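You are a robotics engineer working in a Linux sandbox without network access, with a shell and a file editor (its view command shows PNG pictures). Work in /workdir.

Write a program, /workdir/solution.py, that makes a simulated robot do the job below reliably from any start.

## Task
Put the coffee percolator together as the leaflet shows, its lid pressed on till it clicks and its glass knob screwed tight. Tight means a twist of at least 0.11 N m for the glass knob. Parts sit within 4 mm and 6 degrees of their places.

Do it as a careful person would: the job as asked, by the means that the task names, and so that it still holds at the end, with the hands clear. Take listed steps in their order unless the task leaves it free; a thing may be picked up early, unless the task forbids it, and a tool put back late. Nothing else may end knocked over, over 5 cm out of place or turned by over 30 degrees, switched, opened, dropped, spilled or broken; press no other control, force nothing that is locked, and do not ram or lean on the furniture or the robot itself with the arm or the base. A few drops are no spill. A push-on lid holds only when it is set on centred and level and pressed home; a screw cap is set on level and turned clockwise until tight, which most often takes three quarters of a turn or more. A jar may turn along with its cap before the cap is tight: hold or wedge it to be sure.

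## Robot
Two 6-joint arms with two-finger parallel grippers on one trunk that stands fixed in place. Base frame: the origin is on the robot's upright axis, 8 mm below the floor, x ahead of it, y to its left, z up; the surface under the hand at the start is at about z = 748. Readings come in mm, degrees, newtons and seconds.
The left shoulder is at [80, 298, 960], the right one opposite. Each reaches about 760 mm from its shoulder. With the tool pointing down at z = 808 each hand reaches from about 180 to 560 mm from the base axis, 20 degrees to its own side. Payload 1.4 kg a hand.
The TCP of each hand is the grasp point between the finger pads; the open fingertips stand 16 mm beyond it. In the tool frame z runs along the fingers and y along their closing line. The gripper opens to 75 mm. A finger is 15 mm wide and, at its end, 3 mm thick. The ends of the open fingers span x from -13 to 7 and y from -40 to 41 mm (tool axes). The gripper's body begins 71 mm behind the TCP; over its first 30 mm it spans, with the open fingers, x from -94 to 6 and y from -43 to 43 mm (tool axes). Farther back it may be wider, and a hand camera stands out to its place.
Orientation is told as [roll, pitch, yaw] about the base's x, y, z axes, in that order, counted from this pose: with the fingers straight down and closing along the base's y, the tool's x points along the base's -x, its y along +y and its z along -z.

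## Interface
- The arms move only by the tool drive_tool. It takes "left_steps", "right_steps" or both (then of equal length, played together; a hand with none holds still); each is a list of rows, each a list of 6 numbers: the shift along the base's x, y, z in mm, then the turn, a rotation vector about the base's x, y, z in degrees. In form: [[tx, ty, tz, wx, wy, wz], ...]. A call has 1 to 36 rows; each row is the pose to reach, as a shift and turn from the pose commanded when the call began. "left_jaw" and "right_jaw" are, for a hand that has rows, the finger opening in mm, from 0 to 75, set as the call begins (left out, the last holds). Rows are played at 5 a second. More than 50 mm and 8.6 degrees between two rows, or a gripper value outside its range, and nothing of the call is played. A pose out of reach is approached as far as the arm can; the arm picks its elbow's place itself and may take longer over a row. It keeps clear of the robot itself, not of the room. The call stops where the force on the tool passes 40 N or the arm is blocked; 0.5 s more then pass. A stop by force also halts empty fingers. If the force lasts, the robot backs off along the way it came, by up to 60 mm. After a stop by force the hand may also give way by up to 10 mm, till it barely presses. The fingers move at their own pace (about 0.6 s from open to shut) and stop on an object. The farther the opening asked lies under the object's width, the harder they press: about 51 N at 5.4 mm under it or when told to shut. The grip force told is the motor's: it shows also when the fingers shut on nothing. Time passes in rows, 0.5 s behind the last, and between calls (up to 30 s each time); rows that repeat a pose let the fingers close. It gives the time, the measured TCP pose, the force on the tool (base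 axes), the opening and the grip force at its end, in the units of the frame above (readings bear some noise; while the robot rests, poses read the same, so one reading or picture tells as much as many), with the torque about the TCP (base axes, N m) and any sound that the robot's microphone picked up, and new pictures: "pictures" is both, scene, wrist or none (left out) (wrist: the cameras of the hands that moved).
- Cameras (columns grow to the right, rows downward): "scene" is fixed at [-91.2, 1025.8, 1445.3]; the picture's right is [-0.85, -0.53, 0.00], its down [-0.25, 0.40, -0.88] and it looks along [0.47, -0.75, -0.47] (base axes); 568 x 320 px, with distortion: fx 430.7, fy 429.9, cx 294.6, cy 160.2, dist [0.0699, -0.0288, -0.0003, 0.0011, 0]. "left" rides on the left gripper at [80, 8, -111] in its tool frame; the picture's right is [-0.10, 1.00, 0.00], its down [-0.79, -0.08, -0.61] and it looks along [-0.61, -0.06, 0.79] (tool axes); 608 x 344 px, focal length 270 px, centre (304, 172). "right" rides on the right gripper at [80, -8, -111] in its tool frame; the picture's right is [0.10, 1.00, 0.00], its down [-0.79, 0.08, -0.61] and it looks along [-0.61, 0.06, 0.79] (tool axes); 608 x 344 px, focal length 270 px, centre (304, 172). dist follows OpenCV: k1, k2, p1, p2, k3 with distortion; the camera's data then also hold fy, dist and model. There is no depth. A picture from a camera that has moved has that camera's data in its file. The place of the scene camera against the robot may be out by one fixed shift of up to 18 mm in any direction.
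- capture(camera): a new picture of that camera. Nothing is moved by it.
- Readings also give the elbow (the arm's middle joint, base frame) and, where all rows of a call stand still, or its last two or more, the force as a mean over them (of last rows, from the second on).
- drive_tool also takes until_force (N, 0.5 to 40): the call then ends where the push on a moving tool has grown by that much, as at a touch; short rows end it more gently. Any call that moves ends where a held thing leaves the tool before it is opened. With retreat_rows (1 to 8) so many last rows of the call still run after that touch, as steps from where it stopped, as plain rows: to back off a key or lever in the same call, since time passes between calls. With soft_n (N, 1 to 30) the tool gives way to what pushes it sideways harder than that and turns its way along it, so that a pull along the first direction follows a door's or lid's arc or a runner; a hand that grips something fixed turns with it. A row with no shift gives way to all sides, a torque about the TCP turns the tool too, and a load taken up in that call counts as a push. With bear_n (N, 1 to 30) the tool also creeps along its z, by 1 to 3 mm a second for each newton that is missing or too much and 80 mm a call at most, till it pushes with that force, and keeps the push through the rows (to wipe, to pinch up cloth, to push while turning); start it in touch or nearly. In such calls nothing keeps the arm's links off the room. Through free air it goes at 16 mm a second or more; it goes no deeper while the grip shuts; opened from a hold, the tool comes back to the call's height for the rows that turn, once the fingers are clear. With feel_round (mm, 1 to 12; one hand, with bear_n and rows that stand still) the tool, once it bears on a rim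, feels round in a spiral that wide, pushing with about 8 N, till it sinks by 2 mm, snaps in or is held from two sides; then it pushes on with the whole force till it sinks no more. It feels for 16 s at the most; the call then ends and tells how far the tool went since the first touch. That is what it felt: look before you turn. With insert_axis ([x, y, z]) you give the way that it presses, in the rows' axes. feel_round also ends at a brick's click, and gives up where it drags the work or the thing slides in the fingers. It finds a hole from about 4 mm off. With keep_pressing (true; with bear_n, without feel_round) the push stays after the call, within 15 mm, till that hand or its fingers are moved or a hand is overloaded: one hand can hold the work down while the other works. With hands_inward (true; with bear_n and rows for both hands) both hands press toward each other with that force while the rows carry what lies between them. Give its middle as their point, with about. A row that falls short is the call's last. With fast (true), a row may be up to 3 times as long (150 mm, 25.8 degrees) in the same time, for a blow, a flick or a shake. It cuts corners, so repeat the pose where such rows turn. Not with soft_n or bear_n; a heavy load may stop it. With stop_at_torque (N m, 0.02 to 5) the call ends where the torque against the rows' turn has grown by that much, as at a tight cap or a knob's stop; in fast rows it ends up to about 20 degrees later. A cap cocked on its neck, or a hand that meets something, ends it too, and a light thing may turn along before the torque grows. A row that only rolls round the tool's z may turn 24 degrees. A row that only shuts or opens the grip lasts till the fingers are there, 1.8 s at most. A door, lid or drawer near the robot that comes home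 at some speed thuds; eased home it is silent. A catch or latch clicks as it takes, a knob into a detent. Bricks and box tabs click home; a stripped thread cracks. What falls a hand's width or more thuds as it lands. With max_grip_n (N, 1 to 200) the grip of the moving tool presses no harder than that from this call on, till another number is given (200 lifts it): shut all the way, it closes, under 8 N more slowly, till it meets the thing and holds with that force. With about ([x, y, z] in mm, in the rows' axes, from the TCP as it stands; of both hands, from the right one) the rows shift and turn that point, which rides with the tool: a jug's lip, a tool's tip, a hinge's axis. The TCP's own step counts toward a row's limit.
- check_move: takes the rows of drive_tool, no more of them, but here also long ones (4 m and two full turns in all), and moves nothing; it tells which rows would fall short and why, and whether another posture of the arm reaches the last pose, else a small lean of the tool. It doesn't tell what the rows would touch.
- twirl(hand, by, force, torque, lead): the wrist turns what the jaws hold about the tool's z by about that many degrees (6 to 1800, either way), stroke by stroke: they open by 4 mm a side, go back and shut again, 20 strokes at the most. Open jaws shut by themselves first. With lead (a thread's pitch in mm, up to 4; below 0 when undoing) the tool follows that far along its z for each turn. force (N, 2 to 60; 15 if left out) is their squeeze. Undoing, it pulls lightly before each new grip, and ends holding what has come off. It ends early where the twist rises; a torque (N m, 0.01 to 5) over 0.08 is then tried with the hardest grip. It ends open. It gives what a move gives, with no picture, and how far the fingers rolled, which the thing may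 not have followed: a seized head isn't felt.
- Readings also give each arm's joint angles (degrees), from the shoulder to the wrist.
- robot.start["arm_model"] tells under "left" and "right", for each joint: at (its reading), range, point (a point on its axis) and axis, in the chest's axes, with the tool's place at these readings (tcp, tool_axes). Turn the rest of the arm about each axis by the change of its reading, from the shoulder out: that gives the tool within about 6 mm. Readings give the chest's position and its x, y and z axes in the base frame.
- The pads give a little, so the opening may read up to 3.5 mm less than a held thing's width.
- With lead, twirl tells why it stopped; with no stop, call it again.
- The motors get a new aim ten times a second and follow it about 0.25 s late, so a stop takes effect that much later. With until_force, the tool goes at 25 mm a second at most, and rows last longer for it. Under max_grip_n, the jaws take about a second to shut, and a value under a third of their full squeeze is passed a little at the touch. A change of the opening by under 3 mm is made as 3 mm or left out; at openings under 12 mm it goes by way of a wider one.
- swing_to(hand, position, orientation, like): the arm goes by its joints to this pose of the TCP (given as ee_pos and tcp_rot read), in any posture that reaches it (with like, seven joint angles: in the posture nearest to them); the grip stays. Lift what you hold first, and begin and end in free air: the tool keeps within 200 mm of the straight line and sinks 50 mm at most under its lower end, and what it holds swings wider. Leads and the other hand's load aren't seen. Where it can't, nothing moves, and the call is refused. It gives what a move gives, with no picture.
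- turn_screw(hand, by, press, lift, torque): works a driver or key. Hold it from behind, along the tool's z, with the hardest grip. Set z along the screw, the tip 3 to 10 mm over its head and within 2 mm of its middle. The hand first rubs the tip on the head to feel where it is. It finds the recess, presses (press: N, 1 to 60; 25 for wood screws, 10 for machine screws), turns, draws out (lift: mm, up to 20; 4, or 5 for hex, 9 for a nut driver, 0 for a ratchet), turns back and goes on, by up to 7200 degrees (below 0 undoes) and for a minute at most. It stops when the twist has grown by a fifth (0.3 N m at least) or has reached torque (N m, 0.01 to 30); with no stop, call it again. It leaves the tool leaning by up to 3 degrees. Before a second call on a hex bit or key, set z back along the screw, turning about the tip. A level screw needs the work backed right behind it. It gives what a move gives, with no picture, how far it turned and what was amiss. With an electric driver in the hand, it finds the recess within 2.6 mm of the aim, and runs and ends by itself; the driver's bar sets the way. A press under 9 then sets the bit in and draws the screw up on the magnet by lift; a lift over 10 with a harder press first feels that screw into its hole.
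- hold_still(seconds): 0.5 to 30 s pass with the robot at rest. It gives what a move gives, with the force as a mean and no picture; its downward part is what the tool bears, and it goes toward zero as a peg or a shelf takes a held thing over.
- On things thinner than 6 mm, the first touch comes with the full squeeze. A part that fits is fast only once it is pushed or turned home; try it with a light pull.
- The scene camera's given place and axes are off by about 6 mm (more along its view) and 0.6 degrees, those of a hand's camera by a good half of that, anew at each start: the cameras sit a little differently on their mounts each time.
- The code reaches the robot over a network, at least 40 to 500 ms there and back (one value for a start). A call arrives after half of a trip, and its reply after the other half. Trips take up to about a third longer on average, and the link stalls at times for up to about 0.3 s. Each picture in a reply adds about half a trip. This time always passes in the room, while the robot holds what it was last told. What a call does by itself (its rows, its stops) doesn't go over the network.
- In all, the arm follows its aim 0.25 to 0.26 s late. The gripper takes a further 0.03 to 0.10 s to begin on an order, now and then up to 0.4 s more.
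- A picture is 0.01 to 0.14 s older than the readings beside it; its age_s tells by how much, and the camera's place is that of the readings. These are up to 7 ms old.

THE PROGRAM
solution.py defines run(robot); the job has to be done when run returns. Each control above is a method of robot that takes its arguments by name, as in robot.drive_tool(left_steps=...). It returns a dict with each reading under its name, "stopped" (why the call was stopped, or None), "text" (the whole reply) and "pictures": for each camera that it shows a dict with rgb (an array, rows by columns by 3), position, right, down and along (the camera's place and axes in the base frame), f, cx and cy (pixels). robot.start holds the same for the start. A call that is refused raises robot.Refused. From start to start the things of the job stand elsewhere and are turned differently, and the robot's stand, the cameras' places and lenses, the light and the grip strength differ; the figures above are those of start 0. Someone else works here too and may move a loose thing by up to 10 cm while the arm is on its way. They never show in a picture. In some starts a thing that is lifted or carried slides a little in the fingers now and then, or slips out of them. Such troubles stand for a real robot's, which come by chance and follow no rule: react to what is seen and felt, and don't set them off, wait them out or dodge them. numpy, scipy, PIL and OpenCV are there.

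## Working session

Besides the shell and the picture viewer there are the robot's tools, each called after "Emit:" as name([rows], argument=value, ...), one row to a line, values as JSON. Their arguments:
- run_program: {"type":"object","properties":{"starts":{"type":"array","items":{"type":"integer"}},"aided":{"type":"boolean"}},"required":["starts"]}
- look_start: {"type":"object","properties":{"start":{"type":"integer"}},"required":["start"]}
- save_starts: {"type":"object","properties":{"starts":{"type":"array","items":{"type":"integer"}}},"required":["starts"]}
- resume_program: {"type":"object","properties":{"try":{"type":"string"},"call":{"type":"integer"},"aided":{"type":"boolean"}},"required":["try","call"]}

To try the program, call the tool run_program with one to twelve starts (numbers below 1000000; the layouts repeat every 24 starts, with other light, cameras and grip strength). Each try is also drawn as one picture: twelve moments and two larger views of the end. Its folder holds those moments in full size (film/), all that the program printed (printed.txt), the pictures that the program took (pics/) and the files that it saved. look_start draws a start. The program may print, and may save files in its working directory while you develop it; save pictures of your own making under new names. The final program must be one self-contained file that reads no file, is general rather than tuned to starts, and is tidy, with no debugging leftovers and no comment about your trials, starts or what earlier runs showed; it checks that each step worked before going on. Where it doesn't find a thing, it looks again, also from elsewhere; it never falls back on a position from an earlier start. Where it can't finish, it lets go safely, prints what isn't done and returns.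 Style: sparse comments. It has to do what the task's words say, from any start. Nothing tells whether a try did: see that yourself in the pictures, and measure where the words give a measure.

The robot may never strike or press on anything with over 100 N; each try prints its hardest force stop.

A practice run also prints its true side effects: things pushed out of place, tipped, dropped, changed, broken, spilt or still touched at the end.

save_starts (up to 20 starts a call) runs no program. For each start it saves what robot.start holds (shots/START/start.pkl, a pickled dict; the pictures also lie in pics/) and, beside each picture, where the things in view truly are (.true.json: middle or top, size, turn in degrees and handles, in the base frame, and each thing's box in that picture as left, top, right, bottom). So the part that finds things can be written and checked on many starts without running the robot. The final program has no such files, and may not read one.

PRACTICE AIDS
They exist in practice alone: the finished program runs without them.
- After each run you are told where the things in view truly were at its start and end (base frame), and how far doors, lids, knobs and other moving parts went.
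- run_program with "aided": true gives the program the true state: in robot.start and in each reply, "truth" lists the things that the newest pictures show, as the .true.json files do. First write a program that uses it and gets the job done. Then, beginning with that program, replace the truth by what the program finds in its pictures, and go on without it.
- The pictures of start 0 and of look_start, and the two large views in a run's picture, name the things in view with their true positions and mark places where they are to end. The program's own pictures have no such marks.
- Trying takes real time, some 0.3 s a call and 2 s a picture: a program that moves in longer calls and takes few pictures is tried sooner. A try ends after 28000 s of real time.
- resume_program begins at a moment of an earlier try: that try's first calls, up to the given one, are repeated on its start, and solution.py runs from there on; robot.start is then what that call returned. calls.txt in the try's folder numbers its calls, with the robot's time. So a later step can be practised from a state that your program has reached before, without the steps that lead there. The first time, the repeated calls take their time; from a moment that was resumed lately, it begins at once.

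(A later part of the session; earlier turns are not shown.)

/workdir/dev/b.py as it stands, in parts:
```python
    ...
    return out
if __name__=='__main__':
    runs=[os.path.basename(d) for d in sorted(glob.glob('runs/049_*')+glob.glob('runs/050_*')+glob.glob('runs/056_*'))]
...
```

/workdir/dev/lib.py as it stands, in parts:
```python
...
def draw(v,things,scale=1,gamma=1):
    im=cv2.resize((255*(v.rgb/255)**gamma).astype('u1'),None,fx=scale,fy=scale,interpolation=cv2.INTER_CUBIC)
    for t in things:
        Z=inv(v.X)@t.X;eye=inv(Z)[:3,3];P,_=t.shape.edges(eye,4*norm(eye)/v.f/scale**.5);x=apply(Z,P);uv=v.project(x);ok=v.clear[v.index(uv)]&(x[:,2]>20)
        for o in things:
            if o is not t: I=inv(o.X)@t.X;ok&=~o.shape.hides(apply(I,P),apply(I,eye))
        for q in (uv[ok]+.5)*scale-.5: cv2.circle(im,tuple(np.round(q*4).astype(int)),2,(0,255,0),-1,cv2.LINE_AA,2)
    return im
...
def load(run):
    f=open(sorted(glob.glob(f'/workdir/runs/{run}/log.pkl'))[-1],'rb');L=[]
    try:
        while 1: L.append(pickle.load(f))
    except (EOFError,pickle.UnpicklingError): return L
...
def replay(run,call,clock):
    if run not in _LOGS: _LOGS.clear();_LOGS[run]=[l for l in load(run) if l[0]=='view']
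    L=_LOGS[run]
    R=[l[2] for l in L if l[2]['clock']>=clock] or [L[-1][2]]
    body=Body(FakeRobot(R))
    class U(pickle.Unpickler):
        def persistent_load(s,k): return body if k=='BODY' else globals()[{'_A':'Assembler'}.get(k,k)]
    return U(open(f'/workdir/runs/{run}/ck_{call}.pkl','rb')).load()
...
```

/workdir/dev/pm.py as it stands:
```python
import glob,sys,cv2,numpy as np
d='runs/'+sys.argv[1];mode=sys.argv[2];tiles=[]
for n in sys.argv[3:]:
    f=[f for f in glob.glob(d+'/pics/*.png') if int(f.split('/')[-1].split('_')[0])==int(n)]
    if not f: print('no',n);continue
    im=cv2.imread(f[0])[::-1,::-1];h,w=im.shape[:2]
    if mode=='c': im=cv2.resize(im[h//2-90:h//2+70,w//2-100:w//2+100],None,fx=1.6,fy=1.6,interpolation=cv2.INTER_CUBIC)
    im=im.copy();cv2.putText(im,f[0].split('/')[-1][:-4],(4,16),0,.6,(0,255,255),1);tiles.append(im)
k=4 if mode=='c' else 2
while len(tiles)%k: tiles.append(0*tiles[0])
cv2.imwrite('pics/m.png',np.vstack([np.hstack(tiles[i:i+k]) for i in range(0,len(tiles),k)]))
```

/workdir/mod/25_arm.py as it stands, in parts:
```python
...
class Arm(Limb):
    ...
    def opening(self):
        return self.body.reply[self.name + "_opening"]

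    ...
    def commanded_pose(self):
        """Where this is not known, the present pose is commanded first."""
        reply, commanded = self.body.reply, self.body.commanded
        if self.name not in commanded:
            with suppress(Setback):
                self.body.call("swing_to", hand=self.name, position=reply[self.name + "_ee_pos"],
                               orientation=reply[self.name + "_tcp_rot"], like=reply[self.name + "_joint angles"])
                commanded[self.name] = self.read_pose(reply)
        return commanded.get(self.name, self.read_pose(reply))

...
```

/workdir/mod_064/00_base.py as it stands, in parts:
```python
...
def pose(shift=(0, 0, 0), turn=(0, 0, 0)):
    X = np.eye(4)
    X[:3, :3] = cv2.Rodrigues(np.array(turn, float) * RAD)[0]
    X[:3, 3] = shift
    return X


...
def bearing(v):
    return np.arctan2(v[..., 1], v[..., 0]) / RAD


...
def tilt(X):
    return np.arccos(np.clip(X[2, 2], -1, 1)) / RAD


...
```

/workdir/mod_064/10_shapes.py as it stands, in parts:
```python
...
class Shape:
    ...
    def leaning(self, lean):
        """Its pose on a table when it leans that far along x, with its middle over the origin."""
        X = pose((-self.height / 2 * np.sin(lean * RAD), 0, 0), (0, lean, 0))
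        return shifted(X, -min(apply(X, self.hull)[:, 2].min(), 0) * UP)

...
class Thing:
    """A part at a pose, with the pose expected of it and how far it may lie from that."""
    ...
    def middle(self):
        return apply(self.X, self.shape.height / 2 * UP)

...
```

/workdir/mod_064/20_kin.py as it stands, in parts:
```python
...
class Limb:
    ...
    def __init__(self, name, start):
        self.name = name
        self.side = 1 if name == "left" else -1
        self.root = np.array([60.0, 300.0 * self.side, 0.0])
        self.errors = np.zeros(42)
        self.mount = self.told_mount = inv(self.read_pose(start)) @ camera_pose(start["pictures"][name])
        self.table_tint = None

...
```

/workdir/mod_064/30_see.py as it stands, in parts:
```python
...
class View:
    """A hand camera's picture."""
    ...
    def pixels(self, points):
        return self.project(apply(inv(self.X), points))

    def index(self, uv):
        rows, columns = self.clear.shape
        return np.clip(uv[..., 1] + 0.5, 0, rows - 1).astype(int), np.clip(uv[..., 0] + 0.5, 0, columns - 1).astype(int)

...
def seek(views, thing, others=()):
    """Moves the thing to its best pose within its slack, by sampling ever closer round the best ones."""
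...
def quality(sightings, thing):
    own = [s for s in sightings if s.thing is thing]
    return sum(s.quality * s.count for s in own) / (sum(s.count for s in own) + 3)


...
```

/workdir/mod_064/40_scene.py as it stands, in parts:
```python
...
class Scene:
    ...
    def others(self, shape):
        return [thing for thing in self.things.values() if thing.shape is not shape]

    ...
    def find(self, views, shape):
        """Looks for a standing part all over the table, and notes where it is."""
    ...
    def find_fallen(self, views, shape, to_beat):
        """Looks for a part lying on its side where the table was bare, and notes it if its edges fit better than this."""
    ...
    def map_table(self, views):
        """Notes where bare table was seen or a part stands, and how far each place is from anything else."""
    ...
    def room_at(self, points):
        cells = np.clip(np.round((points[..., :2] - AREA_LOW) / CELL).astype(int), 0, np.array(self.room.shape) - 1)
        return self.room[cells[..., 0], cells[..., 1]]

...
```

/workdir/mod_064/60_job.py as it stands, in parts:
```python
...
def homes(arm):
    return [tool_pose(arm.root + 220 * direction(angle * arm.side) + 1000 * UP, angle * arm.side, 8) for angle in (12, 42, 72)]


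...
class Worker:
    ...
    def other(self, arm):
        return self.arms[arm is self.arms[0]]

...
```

```bash
cd /workdir && cat > dev/fk.py <<'EOF'
# offline: re-find the fallen knob of 066_start528 from its saved pictures
from dev.lib import *
import dev.lib as LL, json
from PIL import Image
job=replay('067_start528',310,464.5);sc=job.scene
A={a.name:a for a in job.arms}
def reading(arm,X):
    return {arm.name+'_ee_pos':X[:3,3],arm.name+'_tcp_rot':Rotation.from_matrix((X@inv(DOWNWARD))[:3,:3]).as_euler('xyz',degrees=True)}
def view(n,opening):
    f=glob.glob('runs/066_start528/pics/%03d_*.json'%n)[0];h='left' if 'left' in f else 'right'
    j=json.load(open(f));j['rgb']=np.array(Image.open(f[:-5]+'.png').convert('RGB'))
    a=A[h];o=job.other(a)
    r={'pictures':{h:j},h+'_opening':opening,o.name+'_opening':40,**reading(o,homes(o)[0])}
    return View(r,a,o)
S=[(373,376,378,380,382,384,386,388,390,392,394,397),(425,427,429,431,433,436,438,440,442,444,446,448),(454,456,458,460,462,464,466,468,470,472,475,477),(486,489,491,493,495,497,499,501,503,505,507,509),(519,521,523,525,527,529,531,533,535,537,540,542)]
def survey_views(k): return [view(n,o) for n,o in zip(S[k],(75,0,0,0,0,40)*2)]
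if __name__=='__main__':
  print({s.name:t.foot for s,t in sc.things.items()},sc.table)
  for k in range(5):
    V=survey_views(k);print('== survey',k)
    sc.things={}
    f=sc.find(V,POT);f=sc.find(V,KNOB);m=quality(f,sc.things.get(KNOB))
    sc.find_fallen(V,KNOB,max(m,.47))
    print(KNOB in sc.things and (sc.things[KNOB].middle,tilt(sc.things[KNOB].X)), sc.room_at(np.array([446,-56,0])))
    sc.map_table(V)
EOF
python3 -m dev.fk; python3 dev/pm.py 066_start528 f 401 402 406 409 412 451
```

```text
{'pot': array([381.1 ,  88.3 , 740.25])} 740.2461798349754
== survey 0
  find pot 0.29 [356.37  72.36 740.39] 0.4075672
  find knob 0.18 [ 411.09 -129.87  740.32] 0.4389938
  fallen? knob 0.54602695 0.47 [ 408. -132.  757.] -158
  fallen? knob 0.5490097 0.54602695 [ 407. -132.  757.] 169
  fallen? knob 0.55139583 0.5490097 [ 408. -132.  757.] 177
  fallen? knob 0.19228654 0.55139583 [ 477. -225.  760.] -79
  fallen? knob 0.24889691 0.55139583 [ 479. -211.  761.] 89
  fallen? knob 0.21506685 0.55139583 [ 482. -235.  758.] -85
  fallen? knob 0.22266622 0.55139583 [392. 134. 759.] 147
  fallen? knob 0.2300165 0.55139583 [395. 135. 775.] -58
  fallen? knob 0.24177758 0.55139583 [394. 135. 775.] -68
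(array([ 407.51, -131.94,  756.66]), np.float64(178.4460705057838)) 145.0
== survey 1
  find pot 0.29 [356.28  71.59 740.43] 0.40120095
  find knob 0.17 [446.51 -60.43 740.28] 0.40643245
  fallen? knob 0.37418357 0.47 [447. -62. 758.] -132
  fallen? knob 0.37096414 0.47 [447. -58. 761.] -149
  fallen? knob 0.40644526 0.47 [448. -64. 760.] 128
  fallen? knob 0.18087468 0.47 [ 480. -225.  759.] -71
  fallen? knob 0.26989973 0.47 [ 480. -211.  758.] 88
  fallen? knob 0.22612748 0.47 [ 483. -237.  758.] -87
  fallen? knob 0.22280833 0.47 [395. 134. 772.] -31
  fallen? knob 0.29586306 0.47 [395. 136. 777.] -134
  fallen? knob 0.22997455 0.47 [392. 134. 759.] 145
False 145.0
== survey 2
  find pot 0.24 [356.84  71.57 740.54] 0.37519094
  find knob 0.21 [448.39 -60.06 740.35] 0.3793223
  fallen? knob 0.36908123 0.47 [446. -62. 759.] -132
  fallen? knob 0.36454067 0.47 [447. -59. 760.] -145
  fallen? knob 0.42067632 0.47 [448. -65. 762.] 124
  fallen? knob 0.16747077 0.47 [ 470. -215.  765.] -57
  fallen? knob 0.22123064 0.47 [ 478. -216.  765.] 99
  fallen? knob 0.16510029 0.47 [ 470. -215.  767.] -44
  fallen? knob 0.18985192 0.47 [815. 294. 764.] -114
  fallen? knob 0.20028174 0.47 [830. 296. 763.] -160
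  fallen? knob 0.21180211 0.47 [831. 297. 763.] -170
False 145.0
== survey 3
  find pot 0.28 [356.18  71.88 740.41] 0.42502204
  find knob 0.2 [448.19 -57.23 740.28] 0.46546113
  fallen? knob 0.37873977 0.47 [446. -61. 760.] -144
  fallen? knob 0.4004528 0.47 [446. -63. 759.] -129
  fallen? knob 0.41658285 0.47 [447. -64. 761.] 126
  fallen? knob 0.17447361 0.47 [ 458. -224.  760.] -70
  fallen? knob 0.19574744 0.47 [ 455. -233.  761.] -86
  fallen? knob 0.22771452 0.47 [ 452. -214.  763.] 90
  fallen? knob 0.22855164 0.47 [392. 134. 759.] 149
  fallen? knob 0.27016774 0.47 [404. 131. 769.] -29
  fallen? knob 0.27531227 0.47 [404. 131. 768.] -29
False 145.0
== survey 4
  find pot 0.24 [356.65  71.72 740.53] 0.3673205
  find knob 0.18 [447.42 -58.41 740.3 ] 0.42364696
  fallen? knob 0.33150497 0.47 [450. -58. 760.] -169
  fallen? knob 0.4269972 0.47 [450. -62. 758.] 125
  fallen? knob 0.3822497 0.47 [447. -58. 761.] -150
  fallen? knob 0.2311053 0.47 [ 479. -237.  758.] -88
  fallen? knob 0.19942133 0.47 [ 480. -222.  763.] -77
  fallen? knob 0.19765097 0.47 [ 483. -222.  762.] -66
  fallen? knob 0.21864559 0.47 [395. 135. 757.] 147
  fallen? knob 0.306763 0.47 [401. 133. 774.] -29
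  fallen? knob 0.27977735 0.47 [403. 131. 769.] -29
False 145.0
```

View /workdir/pics/m.png

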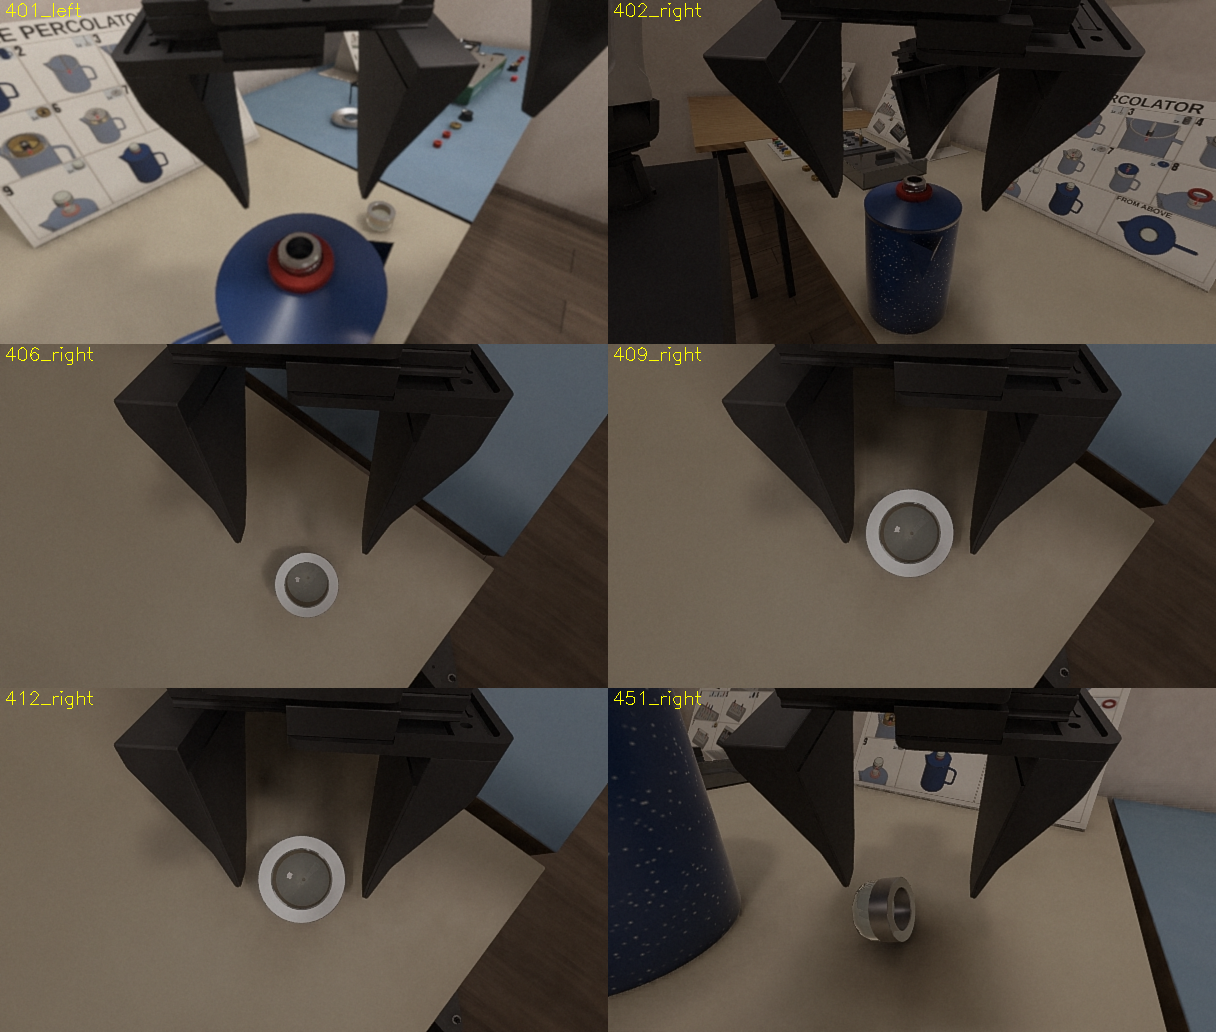

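```bash
cd /workdir && cat > t.py <<'EOF'
from dev.fk import *
v=view(451,57);V=survey_views(1)
sc.things={};sc.find(V,POT);others=sc.others(KNOB)
place=np.array([447,-60,sc.table]);shape=KNOB
slack = (3, 8, 5 + shape.height / 6, 15, 1.5, 1)
ims=[]
for near in ([v],[w for w in V if w.clear[w.index(w.pixels(place))]]):
    things = [Thing(shape, pose(place, turn * UP) @ shape.leaning(lean), slack, False, shape.height / 2) for lean in shape.rests for turn in range(0, 360, 30)]
    s=[seek(near, thing, others) for thing in things]
    for k in np.argsort(s)[::-1][:6]:
        f=fit(near, [things[k]], sc.table, others, slack=0.01)
        print(round(s[k],3),quality(f,things[k]),qs(f),things[k].middle.round(), round(bearing(things[k].X[:3, 2])),round(tilt(things[k].X)))
    if len(near)==1: best=things[np.argmax(s)]
    for w in near:
        im=draw(w,[best],4,.7);u,vv=(w.pixels(best.middle)*4).astype(int);im=np.pad(im,((200,200),(200,200),(0,0)))
        ims.append(im[vv+40:vv+360,u+40:u+360][::-1,::-1])
while len(ims)%4: ims.append(ims[0]*0)
Image.fromarray(np.vstack([np.hstack(ims[i:i+4]) for i in range(0,len(ims),4)])).save('pics/m.png')
EOF
python3 t.py
```

```text
  find pot 0.29 [356.28  71.59 740.43] 0.40120095
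0.274 0.4813901 [(0.49, 122)] [446. -57. 761.] 141 91
0.263 0.42810118 [(0.44, 179)] [455. -59. 759.] 123 91
0.242 0.42788947 [(0.44, 130)] [447. -58. 761.] -146 91
0.22 0.4460675 [(0.46, 123)] [451. -54. 757.] -130 92
0.211 0.45501325 [(0.47, 135)] [446. -56. 760.] 150 91
0.2 0.37620384 [(0.38, 178)] [453. -61. 759.] -48 92
0.156 0.36839855 [(0.46, 37), (0.28, 57), (0.29, 96), (0.49, 51), (0.39, 48), (0.3, 71), (0.53, 50)] [447. -58. 761.] -149 92
0.148 0.38712308 [(0.18, 54), (0.27, 23), (0.35, 59), (0.57, 77), (0.39, 52), (0.29, 58), (0.5, 77)] [446. -66. 761.] 126 91
0.141 0.35644814 [(0.26, 67), (0.37, 51), (0.26, 91), (0.5, 49), (0.35, 53), (0.38, 69), (0.51, 50)] [447. -62. 758.] -133 93
0.137 0.42992258 [(0.27, 50), (0.49, 22), (0.46, 57), (0.45, 80), (0.49, 88), (0.39, 93), (0.46, 78)] [446. -59. 761.] 107 92
0.125 0.40354532 [(0.33, 69), (0.51, 20), (0.41, 62), (0.44, 77), (0.44, 86), (0.33, 106), (0.48, 71)] [450. -59. 761.] 37 92
0.123 0.41444883 [(0.33, 52), (0.28, 25), (0.4, 59), (0.49, 58), (0.5, 53), (0.39, 62), (0.45, 64)] [447. -62. 761.] 135 91
```

View /workdir/pics/m.png

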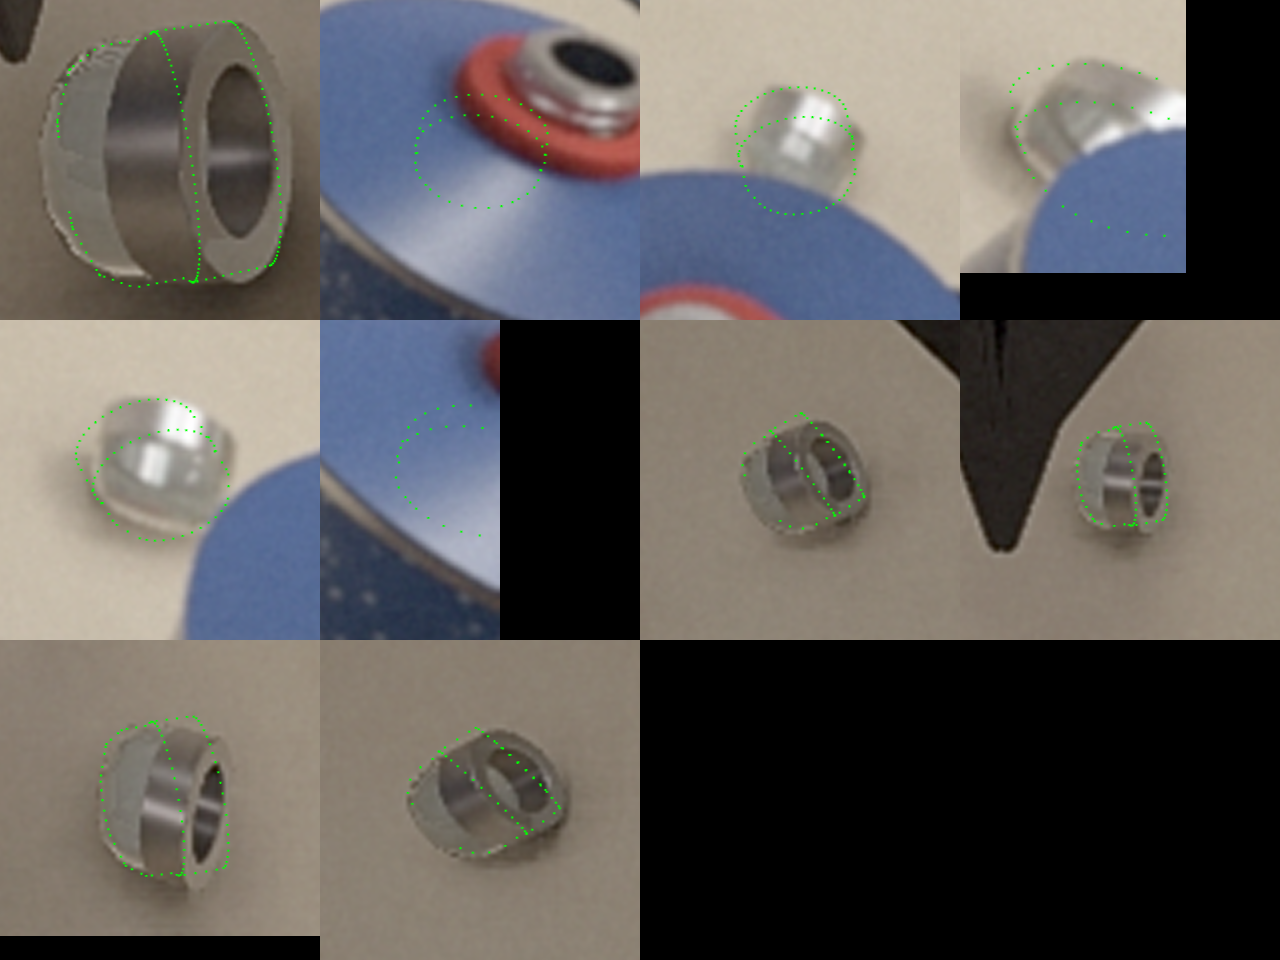

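```bash
cd /workdir && cat > t.py <<'EOF'
from dev.fk import *
v=view(451,57);V=survey_views(1);V0=[view(n,57) for n in (406,409,412)]
sc.things={};sc.find(V,POT);others=[replace(sc.things[POT],shape=CLOSED_POT)]
shape=KNOB
slack = (3, 8, 5 + shape.height / 6, 15, 1.5, 1)
ims=[]
def crop(w,t):
    im=draw(w,[t],4,.7);u,vv=(w.pixels(t.middle)*4).astype(int);im=np.pad(im,((200,200),(200,200),(0,0)))
    ims.append(im[vv:vv+400,u:u+400][::-1,::-1])
for r in (15,14.3,13.7,13.2):
    KNOB.profile[0,0]=r;KNOB.profile[1,1]=0.6 if r==15 else 0
    t=Thing(shape, pose((446,-58,sc.table), 115 * UP) @ shape.leaning(92), slack, False, shape.height / 2)
    s=seek([v],t,others);f=fit([v],[t],sc.table,others,slack=.01);print(r,s,qs(f),t.middle,bearing(t.X[:3,2]));
    if r in(15,13.7): crop(v,t)
    t=Thing(shape, pose((408,-132,sc.table), 115 * UP) @ shape.leaning(180), (3,3,2,2,2,1), False, shape.height / 2)
    s=seek(V0,t,others);f=fit(V0,[t],sc.table,others,slack=.01);print(r,s,qs(f),t.middle,tilt(t.X));
    if r in(15,13.7): crop(V0[1],t)
    near=[w for w in V if w.clear[w.index(w.pixels(np.array([446,-58,740])))]]
    t=Thing(shape, pose((446,-58,sc.table), 115 * UP) @ shape.leaning(92), slack, False, shape.height / 2)
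    s=seek(near,t,others);f=fit(near,[t],sc.table,others,slack=.01);print(r,s,quality(f,t),qs(f),t.middle,bearing(t.X[:3,2]));
    if r in(15,13.7): crop(near[-2],t)
Image.fromarray(np.vstack([np.hstack(ims[i:i+3]) for i in range(0,len(ims),3)])).save('pics/m.png')
EOF
python3 t.py
```

```text
  find pot 0.29 [356.28  71.59 740.43] 0.40120095
15 0.28242140262377563 [(0.45, 146)] [454.61 -59.74 759.64] 123.41350246700564
15 0.47811027736046746 [(0.6, 136), (0.68, 152), (0.66, 151)] [ 407.37 -131.71  755.47] 178.73677417338072
15 0.15093905822119386 0.4149814 [(0.26, 48), (0.54, 22), (0.43, 54), (0.46, 82), (0.46, 80), (0.34, 72), (0.45, 83)] [445.7  -59.43 760.95] 112.71411753040128
14.3 0.26880182962871096 [(0.47, 213)] [455.74 -58.64 758.75] 122.26451933145051
14.3 0.4970083478138785 [(0.74, 134), (0.88, 149), (0.85, 148)] [ 407.36 -131.61  755.94] 179.39509399534057
14.3 0.15941791581459555 0.44111195 [(0.28, 50), (0.55, 22), (0.45, 54), (0.5, 83), (0.5, 87), (0.35, 108), (0.52, 78)] [445.53 -58.65 761.1 ] 111.69595912481645
13.7 0.2737299279109541 [(0.4, 210)] [454.38 -59.95 759.71] 124.02142668442757
13.7 0.5014195802713172 [(0.65, 130), (0.68, 147), (0.65, 145)] [ 407.28 -131.48  755.93] 179.66031065217967
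13.7 0.15824651891801708 0.4413354 [(0.28, 50), (0.57, 23), (0.45, 54), (0.49, 83), (0.48, 86), (0.37, 107), (0.53, 79)] [445.62 -58.98 760.96] 112.51722946673833
13.2 0.27484031486401495 [(0.47, 210)] [455.58 -58.77 758.84] 122.30443239945903
13.2 0.48875766448960817 [(0.55, 128), (0.72, 145), (0.69, 143)] [ 407.05 -131.59  755.53] 178.36109080391753
13.2 0.1593626874936032 0.4936373 [(0.29, 52), (0.51, 23), (0.5, 56), (0.6, 78), (0.54, 87), (0.41, 108), (0.61, 76)] [445.71 -57.89 761.01] 108.20465556325277
```

View /workdir/pics/m.png

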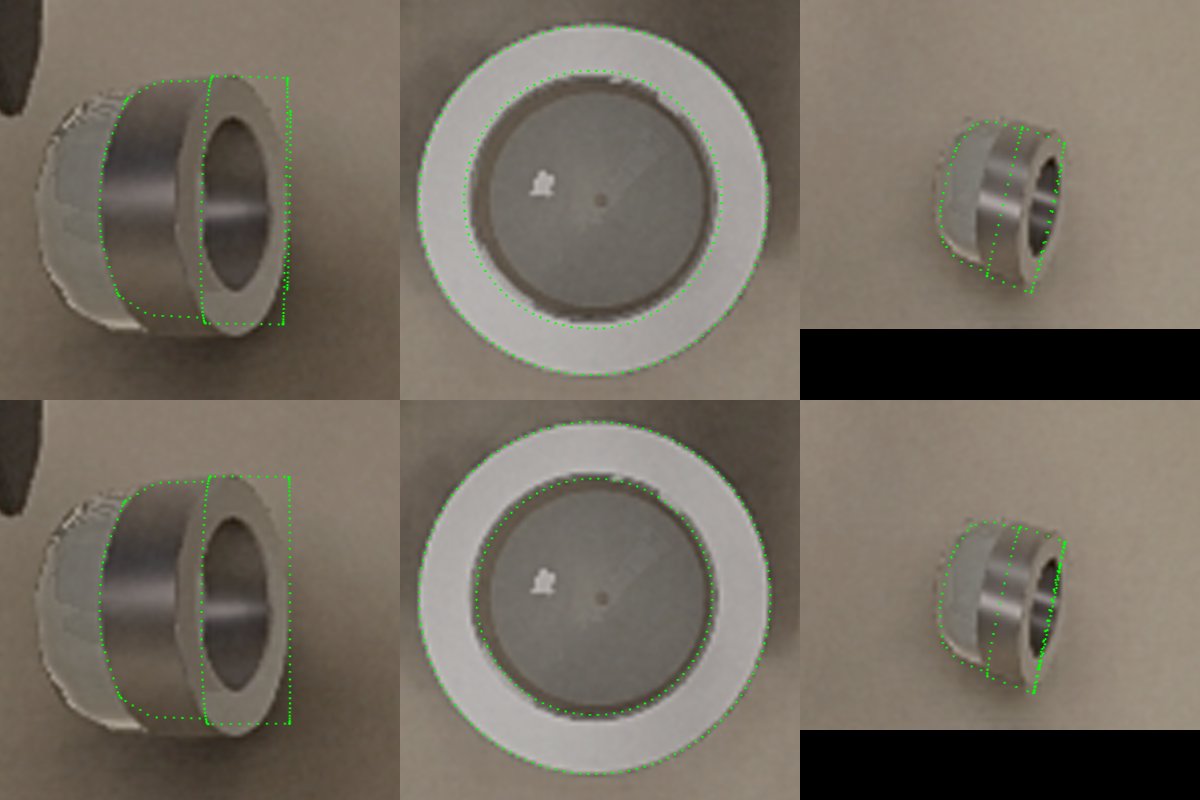

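```bash
cd /workdir && cat > t.py <<'EOF'
from dev.fk import *
v=view(451,57);V=survey_views(1)
sc.things={};sc.find(V,POT);others=[replace(sc.things[POT],shape=CLOSED_POT)]
shape=KNOB
slack = (3, 8, 5 + shape.height / 6, 15, 1.5, 1)
ims=[]
def crop(w,t):
    im=draw(w,[t],4,.7);u,vv=(w.pixels(t.middle)*4).astype(int);im=np.pad(im,((200,200),(200,200),(0,0)))
    ims.append(im[vv:vv+400,u:u+400][::-1,::-1])
KNOB.profile[0,0]=14.2;KNOB.profile[1,1]=0.3
near=[w for w in V if w.clear[w.index(w.pixels(np.array([446,-58,740])))]]
for W in ([v],near):
  R=[]
  for b in (60,70,80,90,100,110):
    t=Thing(shape, pose((446,-58,sc.table), b * UP) @ shape.leaning(92), slack, False, shape.height / 2)
    s=seek(W,t,others);f=fit(W,[t],sc.table,others,slack=.01);print(b,s,quality(f,t),qs(f),t.middle,bearing(t.X[:3,2]));R.append((s,t))
  t=max(R,key=first)[1]
  for w in W[-5:]: crop(w,t)
Image.fromarray(np.vstack([np.hstack(ims[i:i+3]) for i in range(0,len(ims),3)])).save('pics/m.png')
EOF
python3 t.py
```

```text
  find pot 0.29 [356.28  71.59 740.43] 0.40120095
60 0.150253707169966 0.3291005 [(0.33, 198)] [445.81 -59.94 761.54] 59.80530332640117
70 0.1521044896620698 0.36043537 [(0.37, 196)] [447.28 -58.24 761.23] 73.7134028164721
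80 0.15130516362111665 0.3508798 [(0.36, 200)] [447.21 -58.26 760.98] 78.1733268547935
90 0.1824156152215712 0.39074302 [(0.4, 208)] [449.03 -54.62 760.41] 110.22089130801983
100 0.1946676672263819 0.4438252 [(0.45, 146)] [454.18 -60.3  760.07] 122.74023976312618
110 0.2443270233347779 0.29883063 [(0.31, 122)] [452.52 -57.9  759.78] 129.92029904051375
60 0.12183447423463782 0.35361218 [(0.24, 46), (0.31, 17), (0.32, 51), (0.43, 79), (0.39, 85), (0.3, 107), (0.43, 72)] [448.2  -61.51 760.81] 55.0990648660522
70 0.1151965376370378 0.3461679 [(0.3, 52), (0.33, 17), (0.38, 56), (0.39, 77), (0.34, 85), (0.29, 109), (0.4, 74)] [447.54 -61.38 761.64] 71.96956726335159
80 0.12180375386508646 0.3273591 [(0.18, 53), (0.24, 21), (0.31, 57), (0.41, 81), (0.32, 85), (0.31, 107), (0.42, 77)] [448.12 -61.56 760.97] 85.76293313723245
90 0.1365221409218422 0.47254398 [(0.29, 52), (0.49, 22), (0.48, 54), (0.55, 79), (0.52, 89), (0.4, 110), (0.58, 77)] [445.64 -58.04 761.13] 107.93127653115609
100 0.15485982255622568 0.44873735 [(0.28, 49), (0.53, 22), (0.47, 54), (0.51, 81), (0.49, 87), (0.36, 96), (0.53, 77)] [445.63 -58.4  761.35] 110.46691205533286
110 0.16005776097350072 0.43539628 [(0.27, 48), (0.54, 23), (0.43, 54), (0.48, 83), (0.49, 89), (0.35, 90), (0.52, 81)] [445.64 -58.92 761.24] 112.82385403917525
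```

View /workdir/pics/m.png

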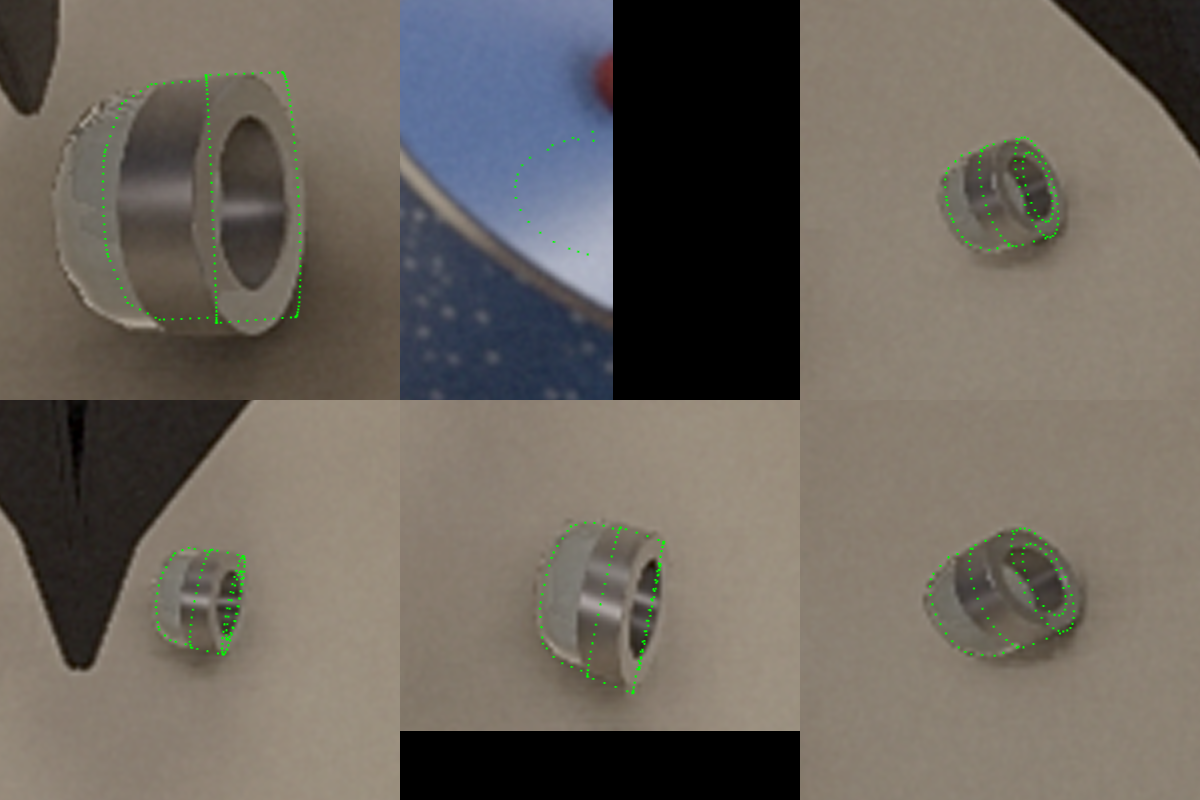

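```bash
cd /workdir && cat > t.py <<'EOF'
from dev.fk import *
v=view(451,57);V=survey_views(1)
sc.things={};sc.find(V,POT);others=[replace(sc.things[POT],shape=CLOSED_POT)]
shape=KNOB
slack = (3, 8, 5 + shape.height / 6, 15, 8, 1)
ims=[]
def crop(w,t):
    im=draw(w,[t],4,.7);u,vv=(w.pixels(t.middle)*4).astype(int);im=np.pad(im,((200,200),(200,200),(0,0)))
    ims.append(im[vv:vv+400,u:u+400][::-1,::-1])
KNOB.profile[0,0]=14.2;KNOB.profile[1,1]=0.3
near=[w for w in V if w.clear[w.index(w.pixels(np.array([446,-58,740])))]]
for W in ([v],near):
  R=[]
  for b,l in product((90,120),(92,110,128,147)):
    t=Thing(shape, pose((446,-58,sc.table), b * UP) @ shape.leaning(l), slack, False, shape.height / 2)
    s=seek(W,t,others);f=fit(W,[t],sc.table,others,slack=.01);print(b,l,round(s,3),quality(f,t),qs(f),t.middle,bearing(t.X[:3,2]).round(),tilt(t.X).round());R.append((s,t))
  t=max(R,key=first)[1]
  for w in W[-5:]: crop(w,t)
Image.fromarray(np.vstack([np.hstack(ims[i:i+3]) for i in range(0,len(ims),3)])).save('pics/m.png')
EOF
python3 t.py
```

```text
  find pot 0.29 [356.28  71.59 740.43] 0.40120095
90 92 0.316 0.71563447 [(0.73, 204)] [448.46 -55.55 759.64] 107.0 108.0
90 110 0.419 0.7500085 [(0.76, 205)] [448.47 -55.78 759.63] 107.0 108.0
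90 128 0.338 0.74585307 [(0.76, 204)] [448.65 -55.66 759.34] 107.0 109.0
90 147 0.158 0.4351548 [(0.44, 159)] [448.41 -56.79 758.65] 60.0 135.0
120 92 0.277 0.4055722 [(0.41, 177)] [453.8  -59.9  759.89] 125.0 95.0
120 110 0.402 0.7490107 [(0.76, 205)] [448.38 -55.84 759.71] 107.0 108.0
120 128 0.263 0.5940265 [(0.6, 202)] [447.77 -58.02 760.86] 104.0 111.0
120 147 0.117 0.37687722 [(0.38, 199)] [450.61 -53.9  756.64] 135.0 149.0
90 92 0.147 0.6084222 [(0.52, 50), (0.59, 24), (0.47, 55), (0.67, 79), (0.64, 85), (0.61, 107), (0.7, 77)] [446.12 -57.38 761.02] 107.0 103.0
90 110 0.214 0.6273244 [(0.51, 51), (0.62, 23), (0.52, 55), (0.66, 79), (0.64, 85), (0.65, 109), (0.73, 79)] [445.89 -58.01 761.1 ] 107.0 106.0
90 128 0.154 0.5736947 [(0.45, 52), (0.6, 23), (0.56, 60), (0.58, 81), (0.57, 85), (0.58, 107), (0.67, 78)] [446.16 -59.32 760.92] 105.0 110.0
90 147 0.11 0.395614 [(0.34, 85), (0.32, 38), (0.35, 94), (0.48, 74), (0.42, 81), (0.4, 97), (0.46, 70)] [445.96 -58.84 760.75] 90.0 150.0
120 92 0.16 0.41432598 [(0.31, 48), (0.37, 25), (0.36, 57), (0.52, 71), (0.43, 53), (0.38, 62), (0.48, 69)] [446.68 -61.62 759.96] 130.0 88.0
120 110 0.203 0.62072366 [(0.49, 51), (0.62, 22), (0.52, 57), (0.66, 79), (0.64, 85), (0.63, 109), (0.74, 77)] [445.76 -58.07 761.13] 107.0 106.0
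120 128 0.154 0.5712147 [(0.44, 52), (0.57, 23), (0.54, 60), (0.6, 81), (0.57, 85), (0.59, 107), (0.66, 79)] [445.97 -59.32 761.05] 106.0 110.0
120 147 0.093 0.3429458 [(0.25, 88), (0.32, 38), (0.35, 92), (0.4, 77), (0.41, 85), (0.29, 100), (0.4, 75)] [446.06 -60.62 762.88] 125.0 153.0
```

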